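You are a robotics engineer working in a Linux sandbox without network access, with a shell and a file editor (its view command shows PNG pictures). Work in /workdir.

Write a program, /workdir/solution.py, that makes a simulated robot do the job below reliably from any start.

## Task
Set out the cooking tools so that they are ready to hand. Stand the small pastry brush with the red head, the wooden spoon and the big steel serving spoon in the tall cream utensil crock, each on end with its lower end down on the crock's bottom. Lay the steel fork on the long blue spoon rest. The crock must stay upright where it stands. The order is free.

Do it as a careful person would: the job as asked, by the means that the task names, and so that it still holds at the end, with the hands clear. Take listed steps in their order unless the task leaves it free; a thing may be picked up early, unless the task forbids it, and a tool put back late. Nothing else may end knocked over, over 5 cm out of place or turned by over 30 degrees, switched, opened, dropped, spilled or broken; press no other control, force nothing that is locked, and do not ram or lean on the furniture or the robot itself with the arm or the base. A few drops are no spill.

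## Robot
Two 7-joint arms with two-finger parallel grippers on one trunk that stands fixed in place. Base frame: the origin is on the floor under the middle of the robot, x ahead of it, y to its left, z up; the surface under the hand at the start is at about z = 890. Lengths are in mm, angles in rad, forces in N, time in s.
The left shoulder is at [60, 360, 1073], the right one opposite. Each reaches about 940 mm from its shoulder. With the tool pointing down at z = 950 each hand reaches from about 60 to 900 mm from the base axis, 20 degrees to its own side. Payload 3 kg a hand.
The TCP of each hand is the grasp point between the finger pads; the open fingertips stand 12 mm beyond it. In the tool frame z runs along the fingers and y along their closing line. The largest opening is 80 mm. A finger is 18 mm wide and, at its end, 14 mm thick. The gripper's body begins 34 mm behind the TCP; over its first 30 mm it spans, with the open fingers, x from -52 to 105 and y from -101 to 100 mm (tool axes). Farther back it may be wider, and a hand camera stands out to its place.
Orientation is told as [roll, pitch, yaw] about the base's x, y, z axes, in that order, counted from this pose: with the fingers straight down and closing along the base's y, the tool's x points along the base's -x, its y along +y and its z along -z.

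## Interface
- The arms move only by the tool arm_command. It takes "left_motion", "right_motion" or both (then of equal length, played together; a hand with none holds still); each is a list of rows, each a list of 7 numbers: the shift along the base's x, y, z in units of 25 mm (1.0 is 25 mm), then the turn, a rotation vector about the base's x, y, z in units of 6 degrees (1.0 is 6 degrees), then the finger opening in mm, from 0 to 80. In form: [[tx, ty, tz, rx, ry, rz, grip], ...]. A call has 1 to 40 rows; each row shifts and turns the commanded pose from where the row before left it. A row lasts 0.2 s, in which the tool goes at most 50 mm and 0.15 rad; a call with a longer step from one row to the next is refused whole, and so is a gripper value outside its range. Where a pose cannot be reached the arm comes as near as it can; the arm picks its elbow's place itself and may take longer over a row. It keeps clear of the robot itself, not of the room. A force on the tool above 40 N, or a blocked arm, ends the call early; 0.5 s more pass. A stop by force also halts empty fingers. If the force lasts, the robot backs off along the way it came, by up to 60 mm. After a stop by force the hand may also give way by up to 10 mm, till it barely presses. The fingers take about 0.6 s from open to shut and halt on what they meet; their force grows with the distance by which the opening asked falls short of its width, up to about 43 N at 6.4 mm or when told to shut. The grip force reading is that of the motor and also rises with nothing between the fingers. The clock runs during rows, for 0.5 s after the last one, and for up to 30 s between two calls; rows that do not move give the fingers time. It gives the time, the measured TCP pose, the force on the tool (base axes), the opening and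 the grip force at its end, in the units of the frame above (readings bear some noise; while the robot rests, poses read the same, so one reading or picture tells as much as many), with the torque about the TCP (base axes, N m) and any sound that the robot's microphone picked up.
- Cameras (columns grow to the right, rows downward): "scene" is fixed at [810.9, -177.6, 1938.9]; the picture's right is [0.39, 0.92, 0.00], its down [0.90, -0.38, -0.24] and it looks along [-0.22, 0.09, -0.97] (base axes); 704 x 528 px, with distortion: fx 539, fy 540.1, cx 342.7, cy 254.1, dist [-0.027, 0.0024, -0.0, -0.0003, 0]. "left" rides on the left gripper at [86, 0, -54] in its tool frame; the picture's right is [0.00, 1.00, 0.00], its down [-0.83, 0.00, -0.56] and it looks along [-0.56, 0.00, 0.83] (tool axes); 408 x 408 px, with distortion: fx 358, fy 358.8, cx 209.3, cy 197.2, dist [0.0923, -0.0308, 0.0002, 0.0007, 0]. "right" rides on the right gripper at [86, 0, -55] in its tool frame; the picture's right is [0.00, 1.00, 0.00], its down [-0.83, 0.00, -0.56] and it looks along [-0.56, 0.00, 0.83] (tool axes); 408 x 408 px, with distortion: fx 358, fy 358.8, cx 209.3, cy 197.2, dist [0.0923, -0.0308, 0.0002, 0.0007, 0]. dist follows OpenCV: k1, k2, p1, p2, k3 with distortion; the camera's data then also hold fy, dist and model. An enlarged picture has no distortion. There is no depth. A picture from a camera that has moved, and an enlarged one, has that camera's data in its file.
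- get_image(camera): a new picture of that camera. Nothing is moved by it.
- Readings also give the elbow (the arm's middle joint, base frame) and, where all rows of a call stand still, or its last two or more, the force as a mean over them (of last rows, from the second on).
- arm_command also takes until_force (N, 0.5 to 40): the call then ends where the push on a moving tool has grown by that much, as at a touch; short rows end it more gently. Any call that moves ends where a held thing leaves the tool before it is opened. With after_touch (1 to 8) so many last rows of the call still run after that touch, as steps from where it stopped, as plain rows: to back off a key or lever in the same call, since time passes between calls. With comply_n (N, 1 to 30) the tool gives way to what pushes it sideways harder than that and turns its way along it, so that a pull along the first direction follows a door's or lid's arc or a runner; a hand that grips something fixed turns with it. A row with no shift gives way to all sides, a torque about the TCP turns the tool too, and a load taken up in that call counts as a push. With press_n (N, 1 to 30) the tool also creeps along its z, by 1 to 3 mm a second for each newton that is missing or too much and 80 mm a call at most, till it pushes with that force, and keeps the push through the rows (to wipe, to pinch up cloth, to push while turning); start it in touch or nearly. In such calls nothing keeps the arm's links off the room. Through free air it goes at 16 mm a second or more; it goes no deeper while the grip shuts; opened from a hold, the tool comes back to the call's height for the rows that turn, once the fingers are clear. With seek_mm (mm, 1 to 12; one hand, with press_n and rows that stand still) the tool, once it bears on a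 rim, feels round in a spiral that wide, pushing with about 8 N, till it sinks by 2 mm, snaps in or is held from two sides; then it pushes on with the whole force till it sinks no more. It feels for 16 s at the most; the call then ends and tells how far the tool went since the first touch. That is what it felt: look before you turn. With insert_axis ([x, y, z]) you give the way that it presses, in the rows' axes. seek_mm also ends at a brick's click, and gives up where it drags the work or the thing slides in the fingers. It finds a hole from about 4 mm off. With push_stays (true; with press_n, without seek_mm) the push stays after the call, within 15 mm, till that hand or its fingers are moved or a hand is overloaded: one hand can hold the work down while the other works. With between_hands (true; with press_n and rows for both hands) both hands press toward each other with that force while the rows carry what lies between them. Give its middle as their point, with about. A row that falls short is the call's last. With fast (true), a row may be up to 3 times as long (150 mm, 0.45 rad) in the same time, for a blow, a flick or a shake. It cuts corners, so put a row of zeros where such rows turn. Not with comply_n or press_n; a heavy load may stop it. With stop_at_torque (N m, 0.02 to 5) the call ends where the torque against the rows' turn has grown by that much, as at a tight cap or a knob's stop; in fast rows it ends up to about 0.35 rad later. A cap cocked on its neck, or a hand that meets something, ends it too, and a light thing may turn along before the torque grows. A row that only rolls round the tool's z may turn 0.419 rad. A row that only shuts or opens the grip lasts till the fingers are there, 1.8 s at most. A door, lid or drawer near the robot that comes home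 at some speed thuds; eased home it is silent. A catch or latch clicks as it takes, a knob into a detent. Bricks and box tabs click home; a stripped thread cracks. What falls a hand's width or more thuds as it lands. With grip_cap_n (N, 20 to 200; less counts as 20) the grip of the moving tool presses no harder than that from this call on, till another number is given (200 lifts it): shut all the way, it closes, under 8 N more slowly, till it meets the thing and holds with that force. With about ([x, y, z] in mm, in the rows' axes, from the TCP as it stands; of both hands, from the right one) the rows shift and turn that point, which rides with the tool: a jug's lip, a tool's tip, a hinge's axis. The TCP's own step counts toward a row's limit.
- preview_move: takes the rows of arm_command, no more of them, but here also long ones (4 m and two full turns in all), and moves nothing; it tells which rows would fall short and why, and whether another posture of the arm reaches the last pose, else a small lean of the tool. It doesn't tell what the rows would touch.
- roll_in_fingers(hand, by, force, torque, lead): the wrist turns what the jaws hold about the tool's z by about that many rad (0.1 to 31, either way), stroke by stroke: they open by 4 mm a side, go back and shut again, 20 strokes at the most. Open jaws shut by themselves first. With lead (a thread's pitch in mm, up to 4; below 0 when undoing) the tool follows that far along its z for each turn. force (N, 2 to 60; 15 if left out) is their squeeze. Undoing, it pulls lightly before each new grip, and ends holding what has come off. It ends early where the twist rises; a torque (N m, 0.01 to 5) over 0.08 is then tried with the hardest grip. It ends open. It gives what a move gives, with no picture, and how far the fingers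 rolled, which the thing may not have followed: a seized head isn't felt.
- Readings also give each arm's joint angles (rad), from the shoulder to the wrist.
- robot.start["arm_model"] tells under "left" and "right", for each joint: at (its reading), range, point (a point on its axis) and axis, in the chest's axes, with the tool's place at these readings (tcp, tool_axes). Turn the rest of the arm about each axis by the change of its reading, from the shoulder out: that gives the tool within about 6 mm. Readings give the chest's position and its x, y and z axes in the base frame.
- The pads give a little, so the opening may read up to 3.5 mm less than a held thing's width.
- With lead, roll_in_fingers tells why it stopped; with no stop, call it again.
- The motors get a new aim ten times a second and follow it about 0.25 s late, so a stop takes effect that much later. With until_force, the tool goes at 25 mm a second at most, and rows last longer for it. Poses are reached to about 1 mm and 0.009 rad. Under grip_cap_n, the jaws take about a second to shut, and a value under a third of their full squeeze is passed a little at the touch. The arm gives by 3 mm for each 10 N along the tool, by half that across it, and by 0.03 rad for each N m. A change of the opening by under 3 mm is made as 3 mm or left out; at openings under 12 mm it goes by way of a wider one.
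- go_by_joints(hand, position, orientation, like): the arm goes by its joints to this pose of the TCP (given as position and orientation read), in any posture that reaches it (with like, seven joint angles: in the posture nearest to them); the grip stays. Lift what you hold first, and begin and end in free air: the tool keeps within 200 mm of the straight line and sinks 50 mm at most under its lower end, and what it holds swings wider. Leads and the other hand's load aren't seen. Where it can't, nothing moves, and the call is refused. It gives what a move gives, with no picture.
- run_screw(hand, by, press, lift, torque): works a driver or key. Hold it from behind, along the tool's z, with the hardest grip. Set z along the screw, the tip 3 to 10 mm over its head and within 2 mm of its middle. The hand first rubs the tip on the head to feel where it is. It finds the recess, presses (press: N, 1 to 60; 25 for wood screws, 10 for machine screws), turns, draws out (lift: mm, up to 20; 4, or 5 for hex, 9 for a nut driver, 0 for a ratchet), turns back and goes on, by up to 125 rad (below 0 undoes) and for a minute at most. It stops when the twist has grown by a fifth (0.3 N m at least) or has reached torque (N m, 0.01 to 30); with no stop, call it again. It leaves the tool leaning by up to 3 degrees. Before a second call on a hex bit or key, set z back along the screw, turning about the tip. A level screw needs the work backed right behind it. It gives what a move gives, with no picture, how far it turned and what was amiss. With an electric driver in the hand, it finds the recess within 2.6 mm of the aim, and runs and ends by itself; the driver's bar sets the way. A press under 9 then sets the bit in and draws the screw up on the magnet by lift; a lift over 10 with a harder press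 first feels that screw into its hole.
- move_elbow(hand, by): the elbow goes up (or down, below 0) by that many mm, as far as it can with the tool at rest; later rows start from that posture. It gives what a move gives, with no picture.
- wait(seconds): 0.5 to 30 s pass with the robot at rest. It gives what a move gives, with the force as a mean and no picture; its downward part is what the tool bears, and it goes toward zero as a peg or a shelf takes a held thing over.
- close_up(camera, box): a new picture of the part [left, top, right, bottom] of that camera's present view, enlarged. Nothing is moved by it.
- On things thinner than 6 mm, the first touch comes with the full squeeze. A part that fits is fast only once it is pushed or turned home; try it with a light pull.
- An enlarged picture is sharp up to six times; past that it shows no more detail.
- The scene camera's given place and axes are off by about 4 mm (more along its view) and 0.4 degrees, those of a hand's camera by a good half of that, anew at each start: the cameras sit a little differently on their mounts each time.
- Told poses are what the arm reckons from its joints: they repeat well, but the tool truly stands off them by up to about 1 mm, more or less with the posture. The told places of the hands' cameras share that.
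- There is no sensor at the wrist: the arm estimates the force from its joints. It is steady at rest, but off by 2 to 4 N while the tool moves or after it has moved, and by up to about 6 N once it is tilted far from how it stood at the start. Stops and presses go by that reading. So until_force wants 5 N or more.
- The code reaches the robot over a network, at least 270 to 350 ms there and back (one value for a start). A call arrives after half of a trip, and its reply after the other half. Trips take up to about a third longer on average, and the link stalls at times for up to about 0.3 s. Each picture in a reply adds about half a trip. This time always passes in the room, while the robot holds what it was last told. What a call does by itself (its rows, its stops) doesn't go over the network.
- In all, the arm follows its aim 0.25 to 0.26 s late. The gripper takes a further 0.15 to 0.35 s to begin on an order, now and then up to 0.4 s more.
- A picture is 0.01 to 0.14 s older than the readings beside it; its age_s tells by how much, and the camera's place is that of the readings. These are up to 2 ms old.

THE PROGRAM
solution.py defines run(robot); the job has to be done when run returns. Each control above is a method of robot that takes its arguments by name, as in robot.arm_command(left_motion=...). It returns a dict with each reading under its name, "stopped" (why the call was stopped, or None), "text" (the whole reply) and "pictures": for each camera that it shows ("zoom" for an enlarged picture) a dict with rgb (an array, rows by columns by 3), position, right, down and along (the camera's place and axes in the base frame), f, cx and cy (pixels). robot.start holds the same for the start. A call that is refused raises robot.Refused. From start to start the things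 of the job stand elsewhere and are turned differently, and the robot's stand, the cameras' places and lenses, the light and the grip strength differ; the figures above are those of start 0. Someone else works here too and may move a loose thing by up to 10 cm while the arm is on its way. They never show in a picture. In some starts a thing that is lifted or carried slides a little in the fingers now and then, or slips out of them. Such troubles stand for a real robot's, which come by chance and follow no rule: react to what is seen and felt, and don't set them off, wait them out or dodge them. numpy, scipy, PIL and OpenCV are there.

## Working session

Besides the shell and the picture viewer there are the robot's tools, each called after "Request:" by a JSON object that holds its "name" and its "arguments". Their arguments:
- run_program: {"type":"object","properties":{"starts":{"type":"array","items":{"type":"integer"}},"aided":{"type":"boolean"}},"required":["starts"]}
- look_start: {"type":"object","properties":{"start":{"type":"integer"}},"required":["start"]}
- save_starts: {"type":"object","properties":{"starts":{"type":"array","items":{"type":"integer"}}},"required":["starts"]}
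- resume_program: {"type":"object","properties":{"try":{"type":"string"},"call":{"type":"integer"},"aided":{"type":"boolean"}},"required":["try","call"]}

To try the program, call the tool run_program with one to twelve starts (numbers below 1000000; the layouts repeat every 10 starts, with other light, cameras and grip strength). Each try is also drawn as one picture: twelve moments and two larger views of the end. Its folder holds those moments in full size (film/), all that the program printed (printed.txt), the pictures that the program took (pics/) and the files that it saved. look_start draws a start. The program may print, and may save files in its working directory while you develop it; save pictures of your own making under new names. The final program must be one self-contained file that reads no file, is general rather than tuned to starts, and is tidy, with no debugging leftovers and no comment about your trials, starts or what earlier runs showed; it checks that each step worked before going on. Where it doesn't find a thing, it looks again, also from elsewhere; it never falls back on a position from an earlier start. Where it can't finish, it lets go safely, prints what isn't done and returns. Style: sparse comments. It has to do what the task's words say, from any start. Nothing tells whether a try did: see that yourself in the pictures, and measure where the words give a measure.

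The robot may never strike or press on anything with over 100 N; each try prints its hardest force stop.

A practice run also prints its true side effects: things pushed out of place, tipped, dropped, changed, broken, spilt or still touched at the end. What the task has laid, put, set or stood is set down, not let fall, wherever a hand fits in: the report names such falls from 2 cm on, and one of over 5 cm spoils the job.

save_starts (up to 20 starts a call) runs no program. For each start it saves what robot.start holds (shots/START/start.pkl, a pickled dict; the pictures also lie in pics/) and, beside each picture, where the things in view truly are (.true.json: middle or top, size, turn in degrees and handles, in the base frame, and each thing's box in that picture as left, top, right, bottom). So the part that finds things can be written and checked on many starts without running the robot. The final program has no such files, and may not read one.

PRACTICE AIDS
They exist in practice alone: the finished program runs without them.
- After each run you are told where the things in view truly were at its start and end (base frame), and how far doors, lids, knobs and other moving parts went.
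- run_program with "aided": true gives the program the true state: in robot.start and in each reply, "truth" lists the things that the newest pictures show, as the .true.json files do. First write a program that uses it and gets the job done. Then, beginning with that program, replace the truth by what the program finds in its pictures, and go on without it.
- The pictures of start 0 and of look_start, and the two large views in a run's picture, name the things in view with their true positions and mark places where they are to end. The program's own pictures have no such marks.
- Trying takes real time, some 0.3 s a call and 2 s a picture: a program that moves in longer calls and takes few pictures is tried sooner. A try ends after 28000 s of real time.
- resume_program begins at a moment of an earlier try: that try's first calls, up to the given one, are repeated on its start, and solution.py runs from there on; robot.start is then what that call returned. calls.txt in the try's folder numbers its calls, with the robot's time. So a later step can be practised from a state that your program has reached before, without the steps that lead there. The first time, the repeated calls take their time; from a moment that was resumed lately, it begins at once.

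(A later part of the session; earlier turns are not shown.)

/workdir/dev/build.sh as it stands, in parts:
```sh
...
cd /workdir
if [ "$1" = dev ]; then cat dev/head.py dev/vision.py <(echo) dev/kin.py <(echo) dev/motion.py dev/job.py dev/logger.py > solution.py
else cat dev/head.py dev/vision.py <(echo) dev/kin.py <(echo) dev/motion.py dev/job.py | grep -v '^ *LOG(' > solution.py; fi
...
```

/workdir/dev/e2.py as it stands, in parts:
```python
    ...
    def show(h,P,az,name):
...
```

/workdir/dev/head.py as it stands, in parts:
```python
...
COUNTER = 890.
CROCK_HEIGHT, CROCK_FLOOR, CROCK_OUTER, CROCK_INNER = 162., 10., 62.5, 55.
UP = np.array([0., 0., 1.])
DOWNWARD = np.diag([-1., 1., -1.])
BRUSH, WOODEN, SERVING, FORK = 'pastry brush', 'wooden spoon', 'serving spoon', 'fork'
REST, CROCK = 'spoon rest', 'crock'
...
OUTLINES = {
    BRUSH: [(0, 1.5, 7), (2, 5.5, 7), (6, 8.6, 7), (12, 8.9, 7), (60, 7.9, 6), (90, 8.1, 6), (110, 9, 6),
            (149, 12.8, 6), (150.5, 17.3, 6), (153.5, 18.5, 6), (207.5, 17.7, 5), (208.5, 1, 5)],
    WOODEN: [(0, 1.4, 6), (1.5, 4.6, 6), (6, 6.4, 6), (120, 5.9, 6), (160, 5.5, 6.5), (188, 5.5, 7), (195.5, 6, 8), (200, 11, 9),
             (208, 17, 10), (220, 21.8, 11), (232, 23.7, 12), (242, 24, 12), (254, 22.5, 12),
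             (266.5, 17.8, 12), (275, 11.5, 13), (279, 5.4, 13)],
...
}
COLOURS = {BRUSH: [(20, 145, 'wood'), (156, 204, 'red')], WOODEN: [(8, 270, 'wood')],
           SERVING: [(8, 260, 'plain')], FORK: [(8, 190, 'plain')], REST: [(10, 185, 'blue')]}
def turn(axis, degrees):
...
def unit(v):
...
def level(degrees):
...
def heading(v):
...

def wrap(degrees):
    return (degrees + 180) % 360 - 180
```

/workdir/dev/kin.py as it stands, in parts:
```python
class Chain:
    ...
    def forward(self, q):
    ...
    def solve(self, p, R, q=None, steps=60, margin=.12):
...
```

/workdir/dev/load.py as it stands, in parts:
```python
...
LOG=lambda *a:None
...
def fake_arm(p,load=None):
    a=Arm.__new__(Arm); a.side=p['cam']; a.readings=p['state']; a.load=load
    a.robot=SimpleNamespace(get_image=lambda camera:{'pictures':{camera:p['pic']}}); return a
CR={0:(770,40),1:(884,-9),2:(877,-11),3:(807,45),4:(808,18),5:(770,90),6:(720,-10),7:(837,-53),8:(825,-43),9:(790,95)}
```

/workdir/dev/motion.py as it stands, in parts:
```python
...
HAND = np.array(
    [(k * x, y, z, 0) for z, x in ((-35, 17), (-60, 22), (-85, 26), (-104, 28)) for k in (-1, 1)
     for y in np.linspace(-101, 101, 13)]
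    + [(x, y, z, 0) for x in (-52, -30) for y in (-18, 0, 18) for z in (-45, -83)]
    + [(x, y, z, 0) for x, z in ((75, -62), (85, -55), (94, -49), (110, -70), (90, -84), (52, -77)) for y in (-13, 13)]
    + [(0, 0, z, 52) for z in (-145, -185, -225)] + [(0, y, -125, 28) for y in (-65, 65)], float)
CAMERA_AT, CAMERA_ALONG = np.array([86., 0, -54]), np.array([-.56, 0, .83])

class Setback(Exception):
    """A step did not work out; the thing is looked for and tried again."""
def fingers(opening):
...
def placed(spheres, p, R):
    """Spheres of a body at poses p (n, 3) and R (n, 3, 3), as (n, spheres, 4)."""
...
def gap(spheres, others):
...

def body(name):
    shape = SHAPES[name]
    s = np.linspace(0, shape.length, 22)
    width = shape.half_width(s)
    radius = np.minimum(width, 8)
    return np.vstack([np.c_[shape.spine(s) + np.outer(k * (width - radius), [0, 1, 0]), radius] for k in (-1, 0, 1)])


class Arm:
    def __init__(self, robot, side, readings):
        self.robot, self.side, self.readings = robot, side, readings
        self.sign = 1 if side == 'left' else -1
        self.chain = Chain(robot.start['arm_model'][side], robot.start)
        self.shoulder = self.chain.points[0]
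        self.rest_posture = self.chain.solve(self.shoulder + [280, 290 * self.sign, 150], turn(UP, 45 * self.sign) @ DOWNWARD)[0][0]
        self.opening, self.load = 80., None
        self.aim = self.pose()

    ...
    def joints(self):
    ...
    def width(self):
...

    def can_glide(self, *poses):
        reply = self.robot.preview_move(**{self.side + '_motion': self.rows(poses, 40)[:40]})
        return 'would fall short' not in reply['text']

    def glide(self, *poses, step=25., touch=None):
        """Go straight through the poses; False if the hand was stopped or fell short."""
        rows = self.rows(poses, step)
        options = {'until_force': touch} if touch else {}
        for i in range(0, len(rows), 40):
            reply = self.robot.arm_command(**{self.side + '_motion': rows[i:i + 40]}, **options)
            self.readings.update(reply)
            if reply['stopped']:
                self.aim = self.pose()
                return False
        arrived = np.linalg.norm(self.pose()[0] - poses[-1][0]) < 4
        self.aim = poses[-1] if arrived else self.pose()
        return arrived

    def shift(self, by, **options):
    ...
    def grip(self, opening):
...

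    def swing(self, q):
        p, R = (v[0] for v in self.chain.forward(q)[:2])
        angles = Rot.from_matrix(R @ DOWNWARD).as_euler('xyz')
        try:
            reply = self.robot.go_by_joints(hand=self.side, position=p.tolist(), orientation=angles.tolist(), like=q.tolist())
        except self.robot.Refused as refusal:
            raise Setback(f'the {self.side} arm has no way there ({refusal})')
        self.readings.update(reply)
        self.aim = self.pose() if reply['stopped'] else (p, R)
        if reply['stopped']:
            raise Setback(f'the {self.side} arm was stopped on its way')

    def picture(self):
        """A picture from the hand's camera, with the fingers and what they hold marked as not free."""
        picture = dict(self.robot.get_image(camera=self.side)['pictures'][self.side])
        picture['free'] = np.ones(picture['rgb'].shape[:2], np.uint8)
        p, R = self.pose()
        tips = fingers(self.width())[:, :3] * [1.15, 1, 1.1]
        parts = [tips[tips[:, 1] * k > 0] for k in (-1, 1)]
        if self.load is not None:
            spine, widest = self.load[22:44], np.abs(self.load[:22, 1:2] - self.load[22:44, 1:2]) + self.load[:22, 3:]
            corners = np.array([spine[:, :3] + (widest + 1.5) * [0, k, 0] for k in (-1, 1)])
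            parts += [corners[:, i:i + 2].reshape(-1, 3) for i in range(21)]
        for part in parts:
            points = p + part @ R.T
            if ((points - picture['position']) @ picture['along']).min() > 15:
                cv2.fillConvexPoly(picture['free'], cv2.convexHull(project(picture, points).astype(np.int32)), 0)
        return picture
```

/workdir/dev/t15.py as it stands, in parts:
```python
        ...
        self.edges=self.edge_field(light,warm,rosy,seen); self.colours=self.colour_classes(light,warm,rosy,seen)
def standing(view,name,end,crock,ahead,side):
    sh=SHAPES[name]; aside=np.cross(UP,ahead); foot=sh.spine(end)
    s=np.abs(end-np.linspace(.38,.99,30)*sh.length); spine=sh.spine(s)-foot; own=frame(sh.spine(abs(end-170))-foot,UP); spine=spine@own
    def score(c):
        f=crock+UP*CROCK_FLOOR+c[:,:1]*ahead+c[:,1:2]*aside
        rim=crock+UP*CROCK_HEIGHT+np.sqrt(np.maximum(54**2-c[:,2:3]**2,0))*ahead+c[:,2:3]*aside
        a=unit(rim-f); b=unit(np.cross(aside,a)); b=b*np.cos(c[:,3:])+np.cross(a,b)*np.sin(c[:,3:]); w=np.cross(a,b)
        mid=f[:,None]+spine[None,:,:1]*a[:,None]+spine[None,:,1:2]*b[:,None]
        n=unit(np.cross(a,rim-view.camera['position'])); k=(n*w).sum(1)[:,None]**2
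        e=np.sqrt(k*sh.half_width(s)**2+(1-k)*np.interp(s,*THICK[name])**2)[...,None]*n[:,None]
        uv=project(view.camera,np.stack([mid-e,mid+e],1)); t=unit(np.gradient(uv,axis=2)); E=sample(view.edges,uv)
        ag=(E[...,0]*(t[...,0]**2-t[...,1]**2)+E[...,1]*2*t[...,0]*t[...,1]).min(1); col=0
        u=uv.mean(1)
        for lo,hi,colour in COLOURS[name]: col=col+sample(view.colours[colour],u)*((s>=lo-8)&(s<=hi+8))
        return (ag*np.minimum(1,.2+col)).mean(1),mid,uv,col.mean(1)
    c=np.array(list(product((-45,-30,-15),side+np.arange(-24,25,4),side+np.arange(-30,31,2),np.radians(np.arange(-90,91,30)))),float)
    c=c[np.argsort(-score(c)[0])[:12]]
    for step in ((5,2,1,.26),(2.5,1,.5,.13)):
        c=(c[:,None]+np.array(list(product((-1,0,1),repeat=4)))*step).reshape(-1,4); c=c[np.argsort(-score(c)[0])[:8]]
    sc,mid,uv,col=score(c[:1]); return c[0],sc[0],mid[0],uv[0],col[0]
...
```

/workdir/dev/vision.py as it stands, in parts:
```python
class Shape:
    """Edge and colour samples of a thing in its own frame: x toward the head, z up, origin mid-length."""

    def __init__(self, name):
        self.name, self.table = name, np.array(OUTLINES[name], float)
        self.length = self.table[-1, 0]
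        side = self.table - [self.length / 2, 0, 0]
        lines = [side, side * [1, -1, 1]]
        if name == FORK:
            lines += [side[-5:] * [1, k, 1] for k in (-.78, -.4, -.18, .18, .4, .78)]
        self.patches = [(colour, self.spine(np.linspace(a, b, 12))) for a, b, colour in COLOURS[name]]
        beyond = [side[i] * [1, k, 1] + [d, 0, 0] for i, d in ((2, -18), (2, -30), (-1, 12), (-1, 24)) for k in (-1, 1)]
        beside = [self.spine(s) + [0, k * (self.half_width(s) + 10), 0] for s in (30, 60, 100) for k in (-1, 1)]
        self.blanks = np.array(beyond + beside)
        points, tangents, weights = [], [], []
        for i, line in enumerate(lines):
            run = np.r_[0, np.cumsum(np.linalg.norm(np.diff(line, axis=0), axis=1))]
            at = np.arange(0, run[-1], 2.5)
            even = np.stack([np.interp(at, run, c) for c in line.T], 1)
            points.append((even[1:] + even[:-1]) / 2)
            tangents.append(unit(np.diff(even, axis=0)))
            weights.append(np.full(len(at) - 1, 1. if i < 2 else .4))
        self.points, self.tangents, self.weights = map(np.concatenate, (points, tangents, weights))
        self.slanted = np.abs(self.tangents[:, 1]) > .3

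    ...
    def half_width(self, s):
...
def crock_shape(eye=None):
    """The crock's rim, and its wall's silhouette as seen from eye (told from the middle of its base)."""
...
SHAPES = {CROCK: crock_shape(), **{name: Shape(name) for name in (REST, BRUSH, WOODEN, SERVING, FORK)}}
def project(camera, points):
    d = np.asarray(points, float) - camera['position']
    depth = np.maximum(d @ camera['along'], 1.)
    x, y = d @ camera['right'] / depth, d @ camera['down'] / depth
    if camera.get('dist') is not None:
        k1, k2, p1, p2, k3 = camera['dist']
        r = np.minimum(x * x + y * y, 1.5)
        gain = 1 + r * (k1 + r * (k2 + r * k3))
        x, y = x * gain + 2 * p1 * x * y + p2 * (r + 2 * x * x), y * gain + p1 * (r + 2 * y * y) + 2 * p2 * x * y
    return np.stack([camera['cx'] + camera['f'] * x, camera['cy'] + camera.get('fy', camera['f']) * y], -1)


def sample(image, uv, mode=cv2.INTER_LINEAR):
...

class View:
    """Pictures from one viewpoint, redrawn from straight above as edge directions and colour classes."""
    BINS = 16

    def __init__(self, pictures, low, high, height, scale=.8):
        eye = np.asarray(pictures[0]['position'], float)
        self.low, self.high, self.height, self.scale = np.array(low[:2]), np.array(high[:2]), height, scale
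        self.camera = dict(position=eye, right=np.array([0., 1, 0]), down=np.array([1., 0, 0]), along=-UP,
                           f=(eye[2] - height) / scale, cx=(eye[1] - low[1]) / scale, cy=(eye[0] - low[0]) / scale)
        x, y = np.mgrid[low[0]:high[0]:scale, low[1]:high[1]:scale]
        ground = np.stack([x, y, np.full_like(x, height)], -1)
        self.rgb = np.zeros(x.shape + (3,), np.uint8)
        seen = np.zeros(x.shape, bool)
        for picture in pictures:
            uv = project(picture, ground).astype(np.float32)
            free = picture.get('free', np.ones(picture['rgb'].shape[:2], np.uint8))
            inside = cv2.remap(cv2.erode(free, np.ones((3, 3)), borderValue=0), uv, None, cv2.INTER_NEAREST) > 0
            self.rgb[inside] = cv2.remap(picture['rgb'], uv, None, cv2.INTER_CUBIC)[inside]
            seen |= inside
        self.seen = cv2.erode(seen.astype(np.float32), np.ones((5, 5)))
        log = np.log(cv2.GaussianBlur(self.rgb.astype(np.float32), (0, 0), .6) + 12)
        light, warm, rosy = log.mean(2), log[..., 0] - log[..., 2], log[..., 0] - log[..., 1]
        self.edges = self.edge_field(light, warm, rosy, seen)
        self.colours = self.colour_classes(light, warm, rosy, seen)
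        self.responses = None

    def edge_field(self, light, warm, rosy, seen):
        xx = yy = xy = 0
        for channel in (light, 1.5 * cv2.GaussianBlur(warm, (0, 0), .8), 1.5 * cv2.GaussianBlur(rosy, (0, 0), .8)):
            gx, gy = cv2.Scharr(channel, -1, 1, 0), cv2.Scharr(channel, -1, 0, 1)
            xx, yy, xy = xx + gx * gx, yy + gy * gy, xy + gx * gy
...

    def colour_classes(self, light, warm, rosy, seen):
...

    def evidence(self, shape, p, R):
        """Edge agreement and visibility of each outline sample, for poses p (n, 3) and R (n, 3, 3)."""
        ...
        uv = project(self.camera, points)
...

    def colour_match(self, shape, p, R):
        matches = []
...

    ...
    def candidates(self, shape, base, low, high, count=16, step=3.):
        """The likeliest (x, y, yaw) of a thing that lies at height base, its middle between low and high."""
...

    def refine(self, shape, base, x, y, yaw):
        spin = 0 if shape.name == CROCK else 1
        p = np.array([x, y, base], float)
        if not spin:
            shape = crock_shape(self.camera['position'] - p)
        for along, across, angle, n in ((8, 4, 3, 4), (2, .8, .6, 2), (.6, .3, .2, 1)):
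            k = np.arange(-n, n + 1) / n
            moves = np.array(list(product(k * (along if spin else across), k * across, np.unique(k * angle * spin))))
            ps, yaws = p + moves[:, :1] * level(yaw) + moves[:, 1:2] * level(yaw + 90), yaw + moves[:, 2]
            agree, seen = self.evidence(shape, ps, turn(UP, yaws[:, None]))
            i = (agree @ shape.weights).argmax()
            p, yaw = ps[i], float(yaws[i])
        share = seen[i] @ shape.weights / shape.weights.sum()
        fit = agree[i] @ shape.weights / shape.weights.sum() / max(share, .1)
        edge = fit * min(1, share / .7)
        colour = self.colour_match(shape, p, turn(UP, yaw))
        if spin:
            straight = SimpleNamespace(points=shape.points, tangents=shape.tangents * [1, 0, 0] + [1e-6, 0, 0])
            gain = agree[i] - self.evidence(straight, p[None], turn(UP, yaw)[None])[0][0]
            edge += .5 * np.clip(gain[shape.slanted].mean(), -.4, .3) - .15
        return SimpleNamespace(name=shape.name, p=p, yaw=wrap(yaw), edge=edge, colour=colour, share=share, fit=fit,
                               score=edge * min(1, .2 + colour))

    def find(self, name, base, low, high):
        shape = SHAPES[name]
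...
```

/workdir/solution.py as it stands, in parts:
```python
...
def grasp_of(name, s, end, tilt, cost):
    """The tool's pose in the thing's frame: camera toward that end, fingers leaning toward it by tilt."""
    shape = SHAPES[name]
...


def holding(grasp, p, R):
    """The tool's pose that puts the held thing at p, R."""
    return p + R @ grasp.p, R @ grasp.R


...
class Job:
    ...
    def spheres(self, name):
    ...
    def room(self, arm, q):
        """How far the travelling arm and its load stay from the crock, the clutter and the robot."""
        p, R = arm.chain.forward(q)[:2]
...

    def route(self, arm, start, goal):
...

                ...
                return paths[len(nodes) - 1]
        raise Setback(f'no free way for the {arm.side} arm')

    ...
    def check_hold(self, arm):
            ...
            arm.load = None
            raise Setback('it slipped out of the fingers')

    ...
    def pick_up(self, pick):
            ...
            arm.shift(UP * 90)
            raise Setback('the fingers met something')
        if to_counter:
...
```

View /tmp/sheet.png

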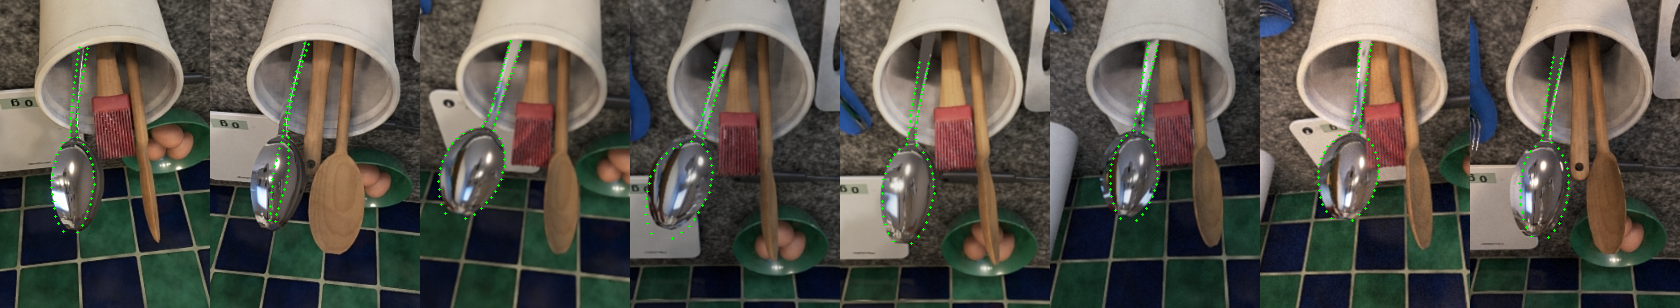

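```bash
cd /workdir && cp -r dev dev_v1 && python3 - <<'E'
s=open('dev/head.py').read()
s=s.replace('''COLOURS = {''','''# The plane in which a steel thing's heights are mirrored when it lies face down, at its two ends.
FACE_DOWN = {SERVING: (21.5, 21.5), FORK: (3, 22.5)}
HALF_THICKNESS = {BRUSH: ((0, 208), (5, 5)), WOODEN: ((0, 279), (5.6, 5.6)), SERVING: ((0, 185, 225, 269), (1.5, 1.5, 7, 2))}
COLOURS = {''')
s=s.replace('''def wrap(degrees):
    return (degrees + 180) % 360 - 180
''','''def wrap(degrees):
    return (degrees + 180) % 360 - 180


def frame(first, second):
    first = unit(first)
    second = unit(second - first * (second @ first))
    return np.stack([first, second, np.cross(first, second)], 1)


def grid(*axes):
    return np.array(list(product(*axes)), float)
''')
open('dev/head.py','w').write(s)

s=open('dev/vision.py').read()
s=s.replace('''    def __init__(self, name):
        self.name, self.table = name, np.array(OUTLINES[name], float)
        self.length = self.table[-1, 0]
''','''    def __init__(self, name, face_down=False):
        self.name, self.table = name, np.array(OUTLINES[name], float)
        self.length = self.table[-1, 0]
        if face_down:
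            self.table[:, 2] = np.interp(self.table[:, 0], [0, self.length], FACE_DOWN[name]) - self.table[:, 2]
''')
s=s.replace('''        self.patches = [(colour, self.spine(np.linspace(a, b, 12))) for a, b, colour in COLOURS[name]]
''','''        zigzag = np.outer([1, 1, -1, -1] * 3, [0, 14 * (name == REST), 0])
        self.patches = [(colour, self.spine(np.linspace(a, b, 12)) + zigzag) for a, b, colour in COLOURS[name]]
''')
a=s.index("class View:"); b=s.index("    def edge_field")
s=s[:a]+'''def log_channels(rgb):
    log = np.log(cv2.GaussianBlur(rgb.astype(np.float32), (0, 0), .6) + 12)
    return log.mean(2), log[..., 0] - log[..., 2], log[..., 0] - log[..., 1]


def mirror_column(picture):
    """The column about which the fingers at the picture's bottom are symmetric."""
    light = cv2.GaussianBlur(log_channels(picture['rgb'])[0], (0, 0), .8)[-88:]
    gx, gy = cv2.Sobel(light, -1, 1, 0), cv2.Sobel(light, -1, 0, 1)
    edge = (gx + 1j * gy) ** 2 / (gx * gx + gy * gy + .15)
    k, doubled = np.arange(1, 120), 2 * int(picture['cx']) + np.arange(-50, 51)
    return doubled[np.argmax([(edge[:, c // 2 + k] * edge[:, c - c // 2 - k]).real.mean() for c in doubled])] / 2


def pivot_in_hand(picture, p, R, grasp):
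    """By how many degrees the held thing has swung between the pads, from how wide its handle looks."""
    shape, rows = grasp.shape, np.arange(4, 300, 4.)
    slopes = [cv2.Sobel(cv2.GaussianBlur(c, (1, 0), 0, sigmaY=4), -1, 1, 0) for c in log_channels(picture['rgb'])]
    strength = (slopes[0] ** 2 + 2.25 * (slopes[1] ** 2 + slopes[2] ** 2)) ** .25
    strength /= np.percentile(strength[:300, 140:280], 90) + 1e-6
    s = grasp.s + np.sign(grasp.end - grasp.s) * np.arange(0, abs(grasp.end - grasp.s), 3.)
    sides = shape.spine(s) - grasp.point + np.array([np.outer(k * shape.half_width(s), [0, 1, 0]) for k in (-1, 1)])
    holds = grid(range(-30, 31, 2), range(-9, 10, 3), (-3, 0, 3))
    moved = (sides + (holds[:, 1:2] * [1, 0, 0] + holds[:, 2:] * UP)[:, None, None]) @ turn([0, -1, 0], holds[:, :1])[:, None]
    uv = project(picture, p + (moved + grasp.point - grasp.p) @ grasp.R @ R.T)
    half = np.array([np.interp(-rows, -side[..., 1].mean(0), np.ptp(side[..., 0], axis=0) / 2) for side in uv])
    doubt = ((holds / [120, 40, 30]) ** 2).sum(1)

    def scores(lines, which):
        middle = (lines[:, :1] + lines[:, 1:] * (rows / 150 - 1))[:, None]
        total = 0
        for k, (beyond, weight) in product((-1, 1), ((0, .5), (3, -.3))):
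            u = middle + k * (half[which] + beyond)
            total = total + weight * sample(strength, np.stack(np.broadcast_arrays(u, rows), -1)).mean(-1)
        return total - doubt[which]
    lines = grid(picture['cx'] + np.arange(-22, 23), range(-10, 11))
    line = lines[scores(lines, ~holds[:, 1:].any(1)).max(1).argmax()]
    return holds[scores(line + grid(*[np.linspace(-1, 1, 5)] * 2), slice(None)).max(0).argmax(), 0]


class View:
    """A picture as edge directions and colour classes."""

    def __init__(self, camera, rgb, seen):
        self.camera = camera
        self.seen = cv2.erode(seen.astype(np.float32), np.ones((5, 5)), borderValue=0)
        channels = log_channels(rgb)
        self.edges = self.edge_field(*channels, seen)
        self.colours = self.colour_classes(*channels, seen)

'''+s[b:]
a=s.index("    def evidence("); b=s.index("    def colour_match(")
s=s[:a]+'''    def agreement(self, uv, direction):
        edge, t = sample(self.edges, uv), unit(direction)
        return edge[..., 0] * (t[..., 0] ** 2 - t[..., 1] ** 2) + edge[..., 1] * 2 * t[..., 0] * t[..., 1]

    def standing(self, name, end, crock, ahead, side):
        """The best fit of a tool that stands on the crock's bottom and leans on its rim toward ahead."""
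        shape, aside = SHAPES[name], np.cross(UP, ahead)
        s = np.abs(end - np.linspace(.38, .99, 30) * shape.length)
        own = frame(shape.spine(abs(end - 170)) - shape.spine(end), UP)
        spine = (shape.spine(s) - shape.spine(end)) @ own

        def poses(fits):
            back, foot_side, rim_side, roll = fits.T[..., None]
            foot = crock + UP * CROCK_FLOOR + back * ahead + foot_side * aside
            rim = crock + UP * CROCK_HEIGHT + np.sqrt(np.maximum(CROCK_INNER ** 2 - rim_side ** 2, 0)) * ahead + rim_side * aside
            axis = unit(rim - foot)
            face = unit(np.cross(aside, axis))
            face = face * np.cos(roll) + np.cross(axis, face) * np.sin(roll)
            return foot, np.stack([axis, face, np.cross(axis, face)], 2)

        def scores(fits):
            foot, R = poses(fits)
            middle = foot[:, None] + spine @ R.transpose(0, 2, 1)
            across = unit(np.cross(R[..., 0], foot - self.camera['position']))
            flat = (across * R[..., 2]).sum(1, keepdims=True) ** 2
            half = np.sqrt(flat * shape.half_width(s) ** 2 + (1 - flat) * np.interp(s, *HALF_THICKNESS[name]) ** 2)
            uv = project(self.camera, np.stack([middle + k * half[..., None] * across[:, None] for k in (-1, 1)], 1))
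            agree = self.agreement(uv, np.gradient(uv, axis=2))
            colour = sum(sample(self.colours[c], uv.mean(1)) * (s > a - 8) * (s < b + 8) for a, b, c in COLOURS[name])
            return ((agree.min(1) * .7 + agree.max(1) * .3) * np.minimum(1, .2 + colour)).mean(1)
        fits = grid((-45, -30, -15), side * .6 + np.arange(-28, 29, 4), side + np.arange(-30, 31, 2), np.radians(range(-90, 91, 30)))
        for step in (1, .5):
            fits = fits[np.argsort(-scores(fits))[:12]]
            fits = (fits[:, None] + grid(*[(-1, 0, 1)] * 4) * [5, 2, 1, .26] * step).reshape(-1, 4)
        score = scores(fits)
        foot, R = (v[score.argmax()] for v in poses(fits))
        return SimpleNamespace(score=score.max(), p=foot - R @ own.T @ shape.spine(end), R=R @ own.T)


class TopView(View):
    """Pictures from one viewpoint, redrawn as from straight above, for finding what lies or stands on the counter."""
    BINS, SCALE = 16, .8

    def __init__(self, pictures, low, high, height):
        eye = np.asarray(pictures[0]['position'], float)
        camera = dict(position=eye, right=np.array([0., 1, 0]), down=np.array([1., 0, 0]), along=-UP,
                      f=(eye[2] - height) / self.SCALE, cx=(eye[1] - low[1]) / self.SCALE, cy=(eye[0] - low[0]) / self.SCALE)
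        x, y = np.mgrid[low[0]:high[0]:self.SCALE, low[1]:high[1]:self.SCALE]
        ground = np.stack([x, y, np.full_like(x, height)], -1)
        rgb, seen = np.zeros(x.shape + (3,), np.uint8), np.zeros(x.shape, bool)
        for picture in pictures:
            uv = project(picture, ground).astype(np.float32)
            free = picture.get('free', np.ones(picture['rgb'].shape[:2], np.uint8))
            inside = cv2.remap(cv2.erode(free, np.ones((3, 3)), borderValue=0), uv, None, cv2.INTER_NEAREST) > 0
            rgb[inside] = cv2.remap(picture['rgb'], uv, None, cv2.INTER_CUBIC)[inside]
            seen |= inside
        super().__init__(camera, rgb, seen)
        self.responses = None

    def evidence(self, points, tangents, p, R):
        """Edge agreement and visibility of each outline sample, for poses p (n, 3) and R (n, 3, 3)."""
        points = p[:, None] + points @ R.transpose(0, 2, 1)
        uv = project(self.camera, points)
        return self.agreement(uv, project(self.camera, points + tangents @ R.transpose(0, 2, 1)) - uv), sample(self.seen, uv)

'''+s[b:]
s=s.replace("self.scale","self.SCALE")
a=s.index("    def refine(")
s=s[:a]+'''    def refine(self, shape, base, x, y, yaw):
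        p, spin = np.array([x, y, base], float), int(shape.name != CROCK)
        if not spin:
            shape = crock_shape(self.camera['position'] - p)
        weights = shape.weights / shape.weights.sum()
        for along, across, angle, n in ((8, 4, 3, 4), (2, .8, .6, 2), (.6, .3, .2, 1)):
            k = np.arange(-n, n + 1) / n
            moves = grid(k * (along if spin else across), k * across, np.unique(k * angle * spin))
            ps, yaws = p + moves[:, :1] * level(yaw) + moves[:, 1:2] * level(yaw + 90), yaw + moves[:, 2]
            agree, seen = self.evidence(shape.points, shape.tangents, ps, turn(UP, yaws[:, None]))
            i = (agree @ weights).argmax()
            p, yaw = ps[i], float(yaws[i])
        R, share = turn(UP, yaw), seen[i] @ weights
        fit = agree[i] @ weights / max(share, .25)
        score = fit * min(1, share / .7)
        if spin:
            straight = self.evidence(shape.points, shape.tangents * [1, 0, 0] + [1e-6, 0, 0], p[None], R[None])[0][0]
            score += .5 * np.clip((agree[i] - straight)[shape.slanted].mean(), -.4, .3) - .15
        score *= min(1, .2 + self.colour_match(shape, p, R))
        return SimpleNamespace(shape=shape, p=p, yaw=wrap(yaw), fit=fit, score=score)

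    def find(self, shape, base, low, high):
        return [self.refine(shape, base, *pose) for pose in self.candidates(shape, base, low, high)]
'''
open('dev/vision.py','w').write(s)

s=open('dev/motion.py').read()
s=s.replace('''def body(name):
    shape = SHAPES[name]
''','''def body(shape):
''')
s=s.replace("        self.opening, self.load = 80., None\n","        self.opening, self.grasp, self.origin, self.camera_shift = 80., None, None, 0.\n")
a=s.index("    def can_glide"); b=s.index("    def glide(")
s=s[:a]+s[b:]
a=s.index("    def swing(")
s=s[:a]+'''    def swing(self, q):
        """Go to a posture by the joints, or through the same poses where the robot refuses that."""
        start = self.joints()
        poses = list(zip(*self.chain.forward(np.linspace(start, q, int(np.abs(q - start).max() / .1) + 2)[1:])[:2]))
        p, R = poses[-1]
        angles = Rot.from_matrix(R @ DOWNWARD).as_euler('xyz')
        try:
            reply = self.robot.go_by_joints(hand=self.side, position=p.tolist(), orientation=angles.tolist(), like=q.tolist())
        except self.robot.Refused:
            return self.glide(*poses)
        self.readings.update(reply)
        self.aim = self.pose() if reply['stopped'] else (p, R)
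        return not reply['stopped']

    def holds(self):
        return self.grasp is not None and self.width() > 1.5

    def calibrate(self):
        """Find how far the camera truly sits to the side, from where it sees the fingers."""
        self.grip(14)
        picture = self.picture()
        self.camera_shift += (picture['cx'] - mirror_column(picture)) * FINGER_DISTANCE / picture['f']
        LOG('camera shift', self.side, self.camera_shift)
        self.grip(80)

    def picture(self):
        """A picture from the hand's camera, with the fingers and what they hold marked as not free."""
        picture = dict(self.robot.get_image(camera=self.side)['pictures'][self.side])
        picture['position'] = picture['position'] + np.asarray(picture['right']) * self.camera_shift
        picture['free'] = np.ones(picture['rgb'].shape[:2], np.uint8)
        p, R = self.pose()
        tips = fingers(self.width())[:, :3] * [1.15, 1, 1.1]
        parts = [tips[tips[:, 1] * k > 0] for k in (-1, 1)]
        if self.grasp:
            shape = self.grasp.shape
            s = np.linspace(0, shape.length, 22)
            sides = np.stack([shape.spine(s) + np.outer(k * (shape.half_width(s) + 1.5), [0, 1, 0]) for k in (-1, 1)], 1)
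            parts += [(sides[i:i + 2].reshape(-1, 3) - self.grasp.p) @ self.grasp.R for i in range(len(s) - 1)]
        for part in parts:
            points = p + part @ R.T
            if ((points - picture['position']) @ picture['along']).min() > 15:
                cv2.fillConvexPoly(picture['free'], cv2.convexHull(project(picture, points).astype(np.int32)), 0)
        return picture
'''
s=s.replace("CAMERA_AT, CAMERA_ALONG = np.array([86., 0, -54]), np.array([-.56, 0, .83])","CAMERA_AT, CAMERA_ALONG, FINGER_DISTANCE = np.array([86., 0, -54]), np.array([-.56, 0, .83]), 90.")
open('dev/motion.py','w').write(s)
E
cat > dev/job.py <<'E'


ORDER = (FORK, BRUSH, WOODEN, SERVING)
# Where each thing is gripped: (distance from the handle's end, the end that the camera faces, cost).
GRIPS = {BRUSH: [(186, 0, 0), (18, 208, 6)], WOODEN: [(183, 0, 0)], SERVING: [(172, 0, 0)],
         FORK: [(103, 0, 0), (103, 196, .2), (88, 0, .5), (88, 196, .6)]}
SHIFTING_GRIPS = {BRUSH: (100, 40, 186), WOODEN: (170, 110, 50), SERVING: (165, 115, 70), FORK: (100, 60)}
SLOTS = {BRUSH: 0, WOODEN: 24, SERVING: -24}
SURE = {CROCK: .42, REST: .5, BRUSH: .45, WOODEN: .6, SERVING: .55, FORK: .55}
SURE_STANDING = {BRUSH: .45, WOODEN: .45, SERVING: .3}
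PIVOT_LIMIT = {BRUSH: 11, WOODEN: 11, SERVING: 19}
AREA = np.array([260., -480.]), np.array([1010., 660.])
REST_FLOOR = 11.


def grasp_of(shape, s, end, tilt, cost):
    """The tool's pose in the thing's frame: camera toward that end, fingers leaning toward it by tilt."""
    point = shape.spine(s)
    R = turn(UP, 0 if end < s else 180) @ turn([0, 1, 0], tilt) @ DOWNWARD
    lowest = 9 * abs(R[2, 0]) - 12 * R[2, 2]
    p = point - R[:, 2] * (6 if shape.name == FORK else 2.5)
    p[2] = max(p[2], lowest + (1.5 if point[2] > 4.5 else .3))
    load = body(shape)
    load[:, :3] = (load[:, :3] - p) @ R
    return SimpleNamespace(name=shape.name, shape=shape, s=s, end=end, p=p, R=R, point=point, foot=shape.spine(end), load=load,
                           lowest=lowest, width=2 * shape.half_width(s), cost=cost, key=(shape.name, s, end, tilt))


def holding(grasp, p, R):
    """The tool's pose that puts the held thing at p, R."""
    return p + R @ grasp.p, R @ grasp.R


def raised(pose, by):
    return pose[0] + UP * by, pose[1]


def spheres_of(thing):
    return placed(body(thing.shape), thing.p, turn(UP, thing.yaw))[0]


def apart(a, b):
    return np.linalg.norm((a.p - b.p)[:2])


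class Room:
    """What is known to be where, and the ways and poses that keep clear of it."""

    def __init__(self, arms):
        self.arms = arms
        self.things, self.standing, self.homes, self.failures = {}, {}, {}, []

    def other(self, arm):
        return self.arms[arm is self.arms[0]]

    def lying(self, *ignored):
        return np.vstack([np.zeros((0, 4))] + [spheres_of(t) for n, t in self.things.items() if n not in (CROCK, *ignored)])

    def contents(self):
        return np.vstack([np.zeros((0, 4)), *self.standing.values()])

    def crock_gap(self, spheres, hollow=False):
        if CROCK not in self.things:
            return np.full(len(spheres), 999.)
        d = spheres[..., :3] - self.things[CROCK].p
        r = np.hypot(d[..., 0], d[..., 1])
        sideways = np.maximum(r - CROCK_OUTER, CROCK_INNER - 2 - r) if hollow else r - CROCK_OUTER
        upward = d[..., 2] - CROCK_HEIGHT
        outside = np.hypot(np.maximum(sideways, 0), np.maximum(upward, 0)) + np.minimum(np.maximum(sideways, upward), 0)
        return (outside - spheres[..., 3]).min(1)

    def clearance(self, arm, q):
        """How far the travelling arm and its load stay from the crock, the clutter and the robot."""
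        p, R = arm.chain.forward(q)[:2]
        other = self.other(arm)
        links, tool = arm.links(q), placed(np.vstack([HAND, fingers(30 if arm.grasp else 80)]), p, R)
        gaps = [(tool[..., 2] - tool[..., 3]).min(1) - COUNTER - 50]
        if arm.grasp:
            load = placed(arm.grasp.load, p, R)
            own = np.linalg.norm(load[:, :, None, :3] - links[:, None, :6, :3], axis=3).min((1, 2)) - 75
            gaps += [load[..., 2].min(1) - COUNTER - 25, own]
            tool = np.concatenate([tool, load], 1)
        whole = np.concatenate([tool, links[:, 3:]], 1)
        parked = np.vstack([other.links(other.joints())[0], placed(HAND[::4] + [0, 0, 0, 25], *other.pose())[0]])
        from_base = np.linalg.norm(tool[..., :2] - arm.shoulder[:2], axis=2).min(1)
        gaps += [self.crock_gap(whole), gap(whole, self.contents()), gap(whole, parked),
                 1050 - whole[..., 0].max(1), from_base - 110, tool[..., 0].min(1) - 120]
        return np.min(gaps, 0)

    def low_gap(self, pose, opening, *ignored):
        """Room around a hand that comes down to this pose at the counter."""
        p, R = zip(*(raised(pose, h) for h in (0, 45, 90)))
        hand, tips = placed(HAND, p, R), placed(fingers(opening), p, R)
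        both = np.concatenate([hand, tips], 1)
        return min(self.crock_gap(both).min() - 4, gap(both, self.contents()).min() - 8, gap(tips, self.lying(*ignored)).min() + 5,
                   3 * ((hand[..., 2] - hand[..., 3]).min() - COUNTER - 22), 1060 - hand[..., 0].max())

    def route(self, arm, start, goal):
        ends = self.clearance(arm, np.array([start, goal]))

        def free(a, b):
            q = np.linspace(a, b, int(np.abs(b - a).max() / .06) + 2)
            away = np.linalg.norm(q[:, None] - [start, goal], axis=2)
            return (self.clearance(arm, q) >= np.minimum(35, (ends - 4 + 40 * away).min(1))).all()
        if free(start, goal):
            return [goal]
        between = np.linspace(start, goal, 5)
        p, R = arm.chain.forward(between)[:2]
        for up, back in sorted(product((0, 70, 150, 250), (0, 70, 150, -80)), key=lambda v: v[0] + abs(v[1]))[1:]:
            q, ok = arm.chain.solve(p + UP * up - back * unit((p - arm.shoulder) * [1, 1, 0]), R, between, 40)
            nodes, paths = [start, *q[ok], goal], {0: []}
            for j in range(1, len(nodes)):
                i = next((i for i in paths if free(nodes[i], nodes[j])), None)
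                if i is not None:
                    paths[j] = paths[i] + [nodes[j]]
            if len(nodes) - 1 in paths:
                return paths[len(nodes) - 1]
        raise Setback(f'no free way for the {arm.side} arm')

    def viewpoints(self, arm, target, R, seed):
        """Postures from which the hand's camera sees the target, with the tool turned much like R, the best first."""
        across = np.cross(UP, unit((target - arm.shoulder) * [1, 1, 0]))
        options = []
        for lean, aside, distance in product((0, 15, 30, -15), (105, -105) if arm.grasp else (0, 65, -65), (300, 350)):
            turned = turn(across, -lean) @ R
            cost = abs(lean) / 30 + abs(aside) / 100 + abs(distance - (350 if arm.grasp else 300)) / 60
            options.append((cost + 4 * max(0, .65 + (turned @ CAMERA_ALONG)[2]),
                            target - turned @ (CAMERA_AT + CAMERA_ALONG * distance + [0, aside, 0]), turned))
        cost, p, turned = map(np.array, zip(*options))
        q, ok = arm.chain.solve(p, turned, seed)
        ok &= self.clearance(arm, q) > 15
        return q[ok][np.argsort((cost + .5 * np.linalg.norm(q - seed, axis=1))[ok])]

    def feasible(self, arm, options):
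        """Of options that each hold poses and a cost, those that the arm can go through, the best first."""
        if not options:
            return []
        q, good, postures = None, np.ones(len(options), bool), []
        for i in range(len(options[0].poses)):
            q, ok = arm.chain.solve([o.poses[i][0] for o in options], [o.poses[i][1] for o in options], q, 30 if i else 70)
            good &= ok & (self.crock_gap(arm.links(q)) > 10) & (gap(arm.links(q), self.contents()) > 10)
            postures.append(q)
        postures = np.stack(postures, 1)
        slack = np.minimum(postures - arm.chain.low, arm.chain.high - postures)
        strain = (np.clip(.45 - slack, 0, None).sum(2) * 4 + np.clip(1.1 - postures[..., 3], 0, None) * 3
                  + np.abs(postures[..., 2]) * .5).max(1)
        kept = [SimpleNamespace(**{**vars(o), 'cost': o.cost + s}, arm=arm, posture=q[-1])
                for o, q, s, g in zip(options, postures, strain, good) if g]
        return sorted(kept, key=lambda o: o.cost)

    def counter_options(self, grasp, places):
        options = []
        for p, yaw in places:
            pose = holding(grasp, p, turn(UP, yaw))
            room = self.low_gap(pose, grasp.width + 22, grasp.name)
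            if room >= 6:
                cost = grasp.cost + max(0, 18 - room) / 12
                options.append(SimpleNamespace(grasp=grasp, goal=None, poses=[pose, raised(pose, 90)], cost=cost))
        return options

    def rest_options(self, grasp):
        rest, options = self.things[REST], []
        for reverse, skew, roll in product((0, 180), (0, -7, 7), (0, -10, 10, -20, 20)):
            R = turn(UP, rest.yaw + reverse + skew) @ turn([1, 0, 0], roll) @ turn([0, 1, 0], -3 if reverse else 3)
            pose = holding(grasp, rest.p + UP * (REST_FLOOR + 13) - R @ UP * 10, R)
            room = self.low_gap(pose, 20, FORK, REST)
            if room >= 6:
                cost = reverse / 60 + abs(skew) / 7 + abs(roll) / 14 + max(0, 18 - room) / 12
                options.append(SimpleNamespace(grasp=grasp, goal=REST, poses=[pose, raised(pose, 70)], cost=cost))
        return options

    def crock_options(self, grasp, arm):
        """Ways in for a tool, which is to lean away from the hand so that it settles on the far rim."""
        floor, contents = self.things[CROCK].p + UP * CROCK_FLOOR, self.contents()
        own = frame(grasp.point - grasp.foot, UP)
        hand = np.vstack([HAND, fingers(grasp.width + 14)])
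        slot, options = SLOTS[grasp.name], []
        sides = (slot, slot * 1.35, slot * .5, -slot) if slot else (0, 24, -24)
        for azimuth, lean, side in product((-30, -15, 0, 15, 30), (22, 16, 10, 5), sides):
            ahead, aside = level(azimuth), level(azimuth + 90)

            def pose_at(back, up, tilt):
                R = frame(UP + ahead * np.tan(np.radians(tilt)), -ahead) @ own.T
                return holding(grasp, floor - back * ahead + side * aside + UP * up - R @ grasp.foot, R)
            back = 30 if abs(side) < 30 else 22
            poses = [pose_at(back, 0, lean), pose_at(back, 15, lean * .9), pose_at(22 - lean, 175, lean * .3)]
            swept = placed(hand, *zip(*poses))
            room, crowd = self.crock_gap(swept, hollow=True).min(), gap(swept, contents).min()
            if room >= 4 and crowd > -22:
                crossing = gap(placed(grasp.load, *zip(*poses[:2])), contents).min()
                cost = (abs(azimuth) / 30 + abs(azimuth - heading(floor - arm.shoulder)) / 60 + (22 - lean) / 12 + abs(side - slot) / 12
                        + max(0, 12 - room) / 6 + max(0, -crowd) / 15 + max(0, 4 - crossing) / 5)
                options.append(SimpleNamespace(grasp=grasp, goal=CROCK, poses=poses, ahead=ahead, side=side, lean=lean, cost=cost))
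        return options

    def goal_options(self, grasp, arm):
        return self.rest_options(grasp) if grasp.name == FORK else self.crock_options(grasp, arm)

    def shift_options(self, grasp, arm):
        """Places where tools lay at the start and which are free now."""
        thing, options = self.things[grasp.name], []
        for name, home in self.homes.items():
            places = [(home.p, yaw) for yaw in (home.yaw, home.yaw + 180) if apart(home, thing) > 40 or abs(wrap(yaw - thing.yaw)) > 90]
            if places and gap(placed(body(grasp.shape), home.p, turn(UP, home.yaw)), self.lying(grasp.name))[0] > 10:
                for option in self.counter_options(grasp, places):
                    option.cost += 2 * (name != grasp.name) + (apart(home, thing) < 40)
                    options.append(option)
        return options

    def plan(self, name, present):
        """The best pick and put that bring a thing to its goal, else to a place from which that may work."""
        thing = self.things[name]
        tilts = ((0, 0), (15, .1), (28, .3), (-12, .6)) if name == FORK else ((30, 0), (20, .4), (10, .9), (0, 1.5))
        direct = [grasp_of(thing.shape, s, end, tilt, a + b) for (s, end, a), (tilt, b) in product(GRIPS[name], tilts)]
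        shifting = [grasp_of(thing.shape, s, end, tilt, i + abs(tilt) / 20) for (i, s), end, tilt
                    in product(enumerate(SHIFTING_GRIPS[name]), (0, thing.shape.length), (0, 25, -12))]
        for grasps, put_options in ((direct, self.goal_options), (shifting, self.shift_options)):
            plans = []
            for arm in self.arms:
                picks = self.feasible(arm, [o for grasp in grasps for o in self.counter_options(grasp, [(thing.p, thing.yaw)])])
                puts = self.feasible(arm, [o for pick in picks for o in put_options(pick.grasp, arm)])
                for pick in picks:
                    put = next((o for o in puts if o.grasp is pick.grasp), None)
                    if put:
                        cost = pick.cost + put.cost + .15 * np.linalg.norm(pick.posture - put.posture)
                        plans.append((cost + .7 * self.failures.count((arm, pick.grasp.key)) - (arm is present), pick, put))
            if plans:
                return min(plans, key=lambda plan: plan[0])[1:]
        raise Setback('neither hand can get at it')


class Job(Room):
    def __init__(self, robot):
        readings = dict(robot.start)
        super().__init__([Arm(robot, side, readings) for side in ('left', 'right')])
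        self.robot = robot
        self.done, self.dropped, self.lost, self.placings = set(), set(), set(), {}
        self.scene_error = np.zeros(3)

    # Moving

    def travel(self, arm, goal):
        at = arm.joints()
        ahead = self.route(arm, at, goal) if np.abs(goal - at).max() > .03 else []
        while ahead:
            p = arm.chain.forward(np.linspace(at, ahead[0], 11))[0]
            bulge = np.linalg.norm(p - np.linspace(p[0], p[-1], 11), axis=1).max()
            if bulge > 130 or min(p[0, 2], p[-1, 2]) - p[:, 2].min() > 30:
                ahead.insert(0, (at + ahead[0]) / 2)
                continue
            at = ahead.pop(0)
            arrived = arm.swing(at)
            self.check_hold(arm)
            if not arrived:
                raise Setback(f'the {arm.side} arm was stopped on its way')

    def park(self, *arms):
        for arm in arms:
            self.travel(arm, arm.rest_posture)

    def check_hold(self, arm):
        if arm.grasp and not arm.holds():
            self.dropped.add(arm.grasp.name)
            arm.grasp = None
            raise Setback('it slipped out of the fingers')

    # Looking

    def scene_view(self, low, high, height):
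        camera = self.robot.start['pictures']['scene']
        points = grid(np.arange(low[0], high[0] + 1, 20), np.arange(low[1], high[1] + 1, 20), [height])
        full = np.array(camera['rgb'].shape[1::-1])
        uv = np.clip(project(camera, points), 0, full)
        size = full / max(1, np.linalg.norm(camera['position'] - points.mean(0)) / camera['f'] / TopView.SCALE / 1.06)
        first, last = uv.min(0), uv.max(0)
        count = np.ceil((last - first - 8) / (size - 8)).astype(int)
        starts = [np.linspace(a, b - s, n) if n > 1 else [(a + b - s) / 2] for a, b, s, n in zip(first, last, size, count)]
        tiles = []
        for corner in np.clip(grid(*starts), 0, full - size):
            if ((uv >= corner) & (uv <= corner + size)).all(1).sum() > 8:
                box = [int(v) for v in (*corner, *(corner + size))]
                tile = self.robot.close_up(camera='scene', box=box)['pictures']['zoom']
                tiles.append({**tile, 'position': tile['position'] - self.scene_error})
        return TopView(tiles, low - 100, high + 140, height)

    def best(self, view, name, low, high, base=COUNTER):
        shapes = [SHAPES[name]] + ([Shape(name, face_down=True)] if name in self.dropped and name in FACE_DOWN else [])
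        taken = self.lying(name, REST)
        for thing in sorted((t for shape in shapes for t in view.find(shape, base, low, high)), key=lambda t: -t.score):
            if thing.score < SURE[name]:
                return None
            if name in (CROCK, REST) or np.median(gap(spheres_of(thing)[:, None] * [1, 1, 1, 0], taken)) > 2:
                return thing

    def on_rest(self, fork):
        if fork is None or REST not in self.things:
            return False
        rest = self.things[REST]
        along, across, _ = (fork.p - rest.p) @ turn(UP, rest.yaw)
        return abs(along) < 25 and abs(across) < 14 and abs(np.sin(np.radians(fork.yaw - rest.yaw))) < .25

    def survey(self):
        """Find everything with the scene camera; a tool that is seen lying about is not done."""
        self.park(*self.arms)
        view = self.scene_view(*AREA, COUNTER + 8)
        for name in ORDER:
            self.things.pop(name, None)
        for name in SHAPES:
            thing, known = None, self.things.get(name)
            if name == FORK and name in self.done:
                thing = self.best(view, name, self.things[REST].p - 40, self.things[REST].p + 40, COUNTER + REST_FLOOR)
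            thing = thing or self.best(view, name, *AREA)
            LOG('survey', name, thing and (thing.p, thing.yaw, thing.score))
            if thing and not (known and apart(thing, known) < 20):
                self.things[name] = thing
                if not (name == FORK and self.on_rest(thing)):
                    self.done.discard(name)

    def seen_from_above(self, name):
        p = self.things[name].p
        return self.best(self.scene_view(p - 110, p + 110, COUNTER + CROCK_HEIGHT), name, p - 110, p + 110)

    def views(self, arm, target, R=None, seed=None):
        """Pictures of a spot by the hand's camera, from one viewpoint and then from another."""
        self.park(self.other(arm))
        R = turn(UP, heading(target - arm.shoulder)) @ DOWNWARD if R is None else R
        postures = self.viewpoints(arm, target, R, arm.rest_posture if seed is None else seed)
        for _ in range(2):
            if len(postures):
                self.travel(arm, postures[0])
                yield arm.picture()
                postures = postures[np.linalg.norm(postures - postures[0], axis=1) > .25]

    def nearer_arm(self, target):
        return min(self.arms, key=lambda arm: np.linalg.norm(arm.shoulder - target))

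    def sight(self, picture, name, p, reach=120, base=COUNTER):
        view = TopView([picture], p - reach - 140, p + reach + 140, base + (CROCK_HEIGHT if name == CROCK else 8))
        thing = self.best(view, name, p - reach, p + reach, base)
        LOG('sight', name, thing and (thing.p - p, thing.yaw, thing.score, thing.shape is not SHAPES[name]))
        return thing

    def locate(self, arm, name, R=None, seed=None):
        """Measure a thing's place with the hand's camera."""
        p = self.things[name].p
        for picture in self.views(arm, p + UP * (CROCK_HEIGHT if name == CROCK else 8), R, seed):
            thing = self.sight(picture, name, p)
            if thing:
                self.things[name] = thing
                return thing
        raise Setback(f'the {name} is not where it was')

    def search(self, name):
        """Go over the counter with the hands' cameras for a thing that the scene camera does not show."""
        spots = grid((480, 760), (-260, 0, 260, 500), [COUNTER])
        for spot in spots[np.argsort(np.abs(spots[:, 1]), kind='stable')]:
            for picture in self.views(self.nearer_arm(spot), spot):
                thing = self.sight(picture, name, spot, 220)
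                if thing:
                    self.things[name] = thing
                    return
                break
        self.lost.add(name)
        raise Setback(f'the {name} is nowhere to be seen')

    def fix_goals(self):
        """Measure the crock and the rest from close by; the crock also tells how far the scene camera is off."""
        for name in (CROCK, REST):
            if name not in self.things:
                self.search(name)
            rough = self.things[name].p
            error = rough - self.locate(self.nearer_arm(rough), name).p
            if name == CROCK and np.linalg.norm(error) < 25:
                self.scene_error += error
                for other in set(self.things) - {CROCK}:
                    self.things[other].p -= error

    def check_fork(self, arm, R=None, seed=None):
        for picture in self.views(arm, self.things[REST].p + UP * 8, R, seed):
            self.things[REST] = self.sight(picture, REST, self.things[REST].p, 20) or self.things[REST]
            fork = self.sight(picture, FORK, self.things[REST].p, 50, COUNTER + REST_FLOOR)
            if self.on_rest(fork):
                self.things[FORK] = fork
                self.done.add(FORK)
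                return

    def check_crock(self, arm, name):
        """Look into the crock for this tool, and see how the others stand now."""
        crock = self.things[CROCK].p
        facing = np.clip(heading(crock - arm.shoulder), -15, 15)
        R = turn(UP, facing) @ turn([0, 1, 0], -2) @ DOWNWARD
        for picture in self.views(arm, crock + UP * CROCK_HEIGHT, R, arm.joints()):
            self.things[CROCK] = self.sight(picture, CROCK, crock, 40) or self.things[CROCK]
            view = View(picture, picture['rgb'], picture['free'] > 0)
            for tool in {name, *self.standing}:
                end, ahead, side = self.placings.get(tool, (0, level(0), SLOTS[tool]))
                fit = view.standing(tool, end, self.things[CROCK].p, ahead, side)
                LOG('standing', tool, fit.score, fit.p)
                if fit.score > SURE_STANDING[tool]:
                    self.standing[tool] = placed(body(SHAPES[tool]), fit.p, fit.R)[0]
                    self.done.add(tool)
            if name in self.done:
                return

    def still_there(self, arm, name, lengthwise=()):
        """The thing as the hand's camera sees it from just above, unless it has been moved."""
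        thing = self.things[name]
        view = TopView([arm.picture()], thing.p - 220, thing.p + 220, COUNTER + 8)
        near, *others = (view.refine(thing.shape, COUNTER, *(thing.p + d * level(thing.yaw))[:2], thing.yaw) for d in (0, *lengthwise))
        LOG('near', name, (near.p - thing.p) @ turn(UP, thing.yaw), wrap(near.yaw - thing.yaw), near.fit, max([0] + [o.fit for o in others]))
        if near.fit > .38 and all(other.fit < near.fit + .03 for other in others):
            return near

    # Working

    def approach(self, name):
        arm = None
        for _ in range(3):
            pick, put = self.plan(name, arm)
            if pick.arm is arm:
                break
            arm = pick.arm
            self.locate(arm, name, pick.poses[0][1], pick.posture)
        LOG('plan', name, arm.side, *pick.grasp.key[1:], pick.cost, put.cost, put.goal)
        return pick, put

    def pick_up(self, pick):
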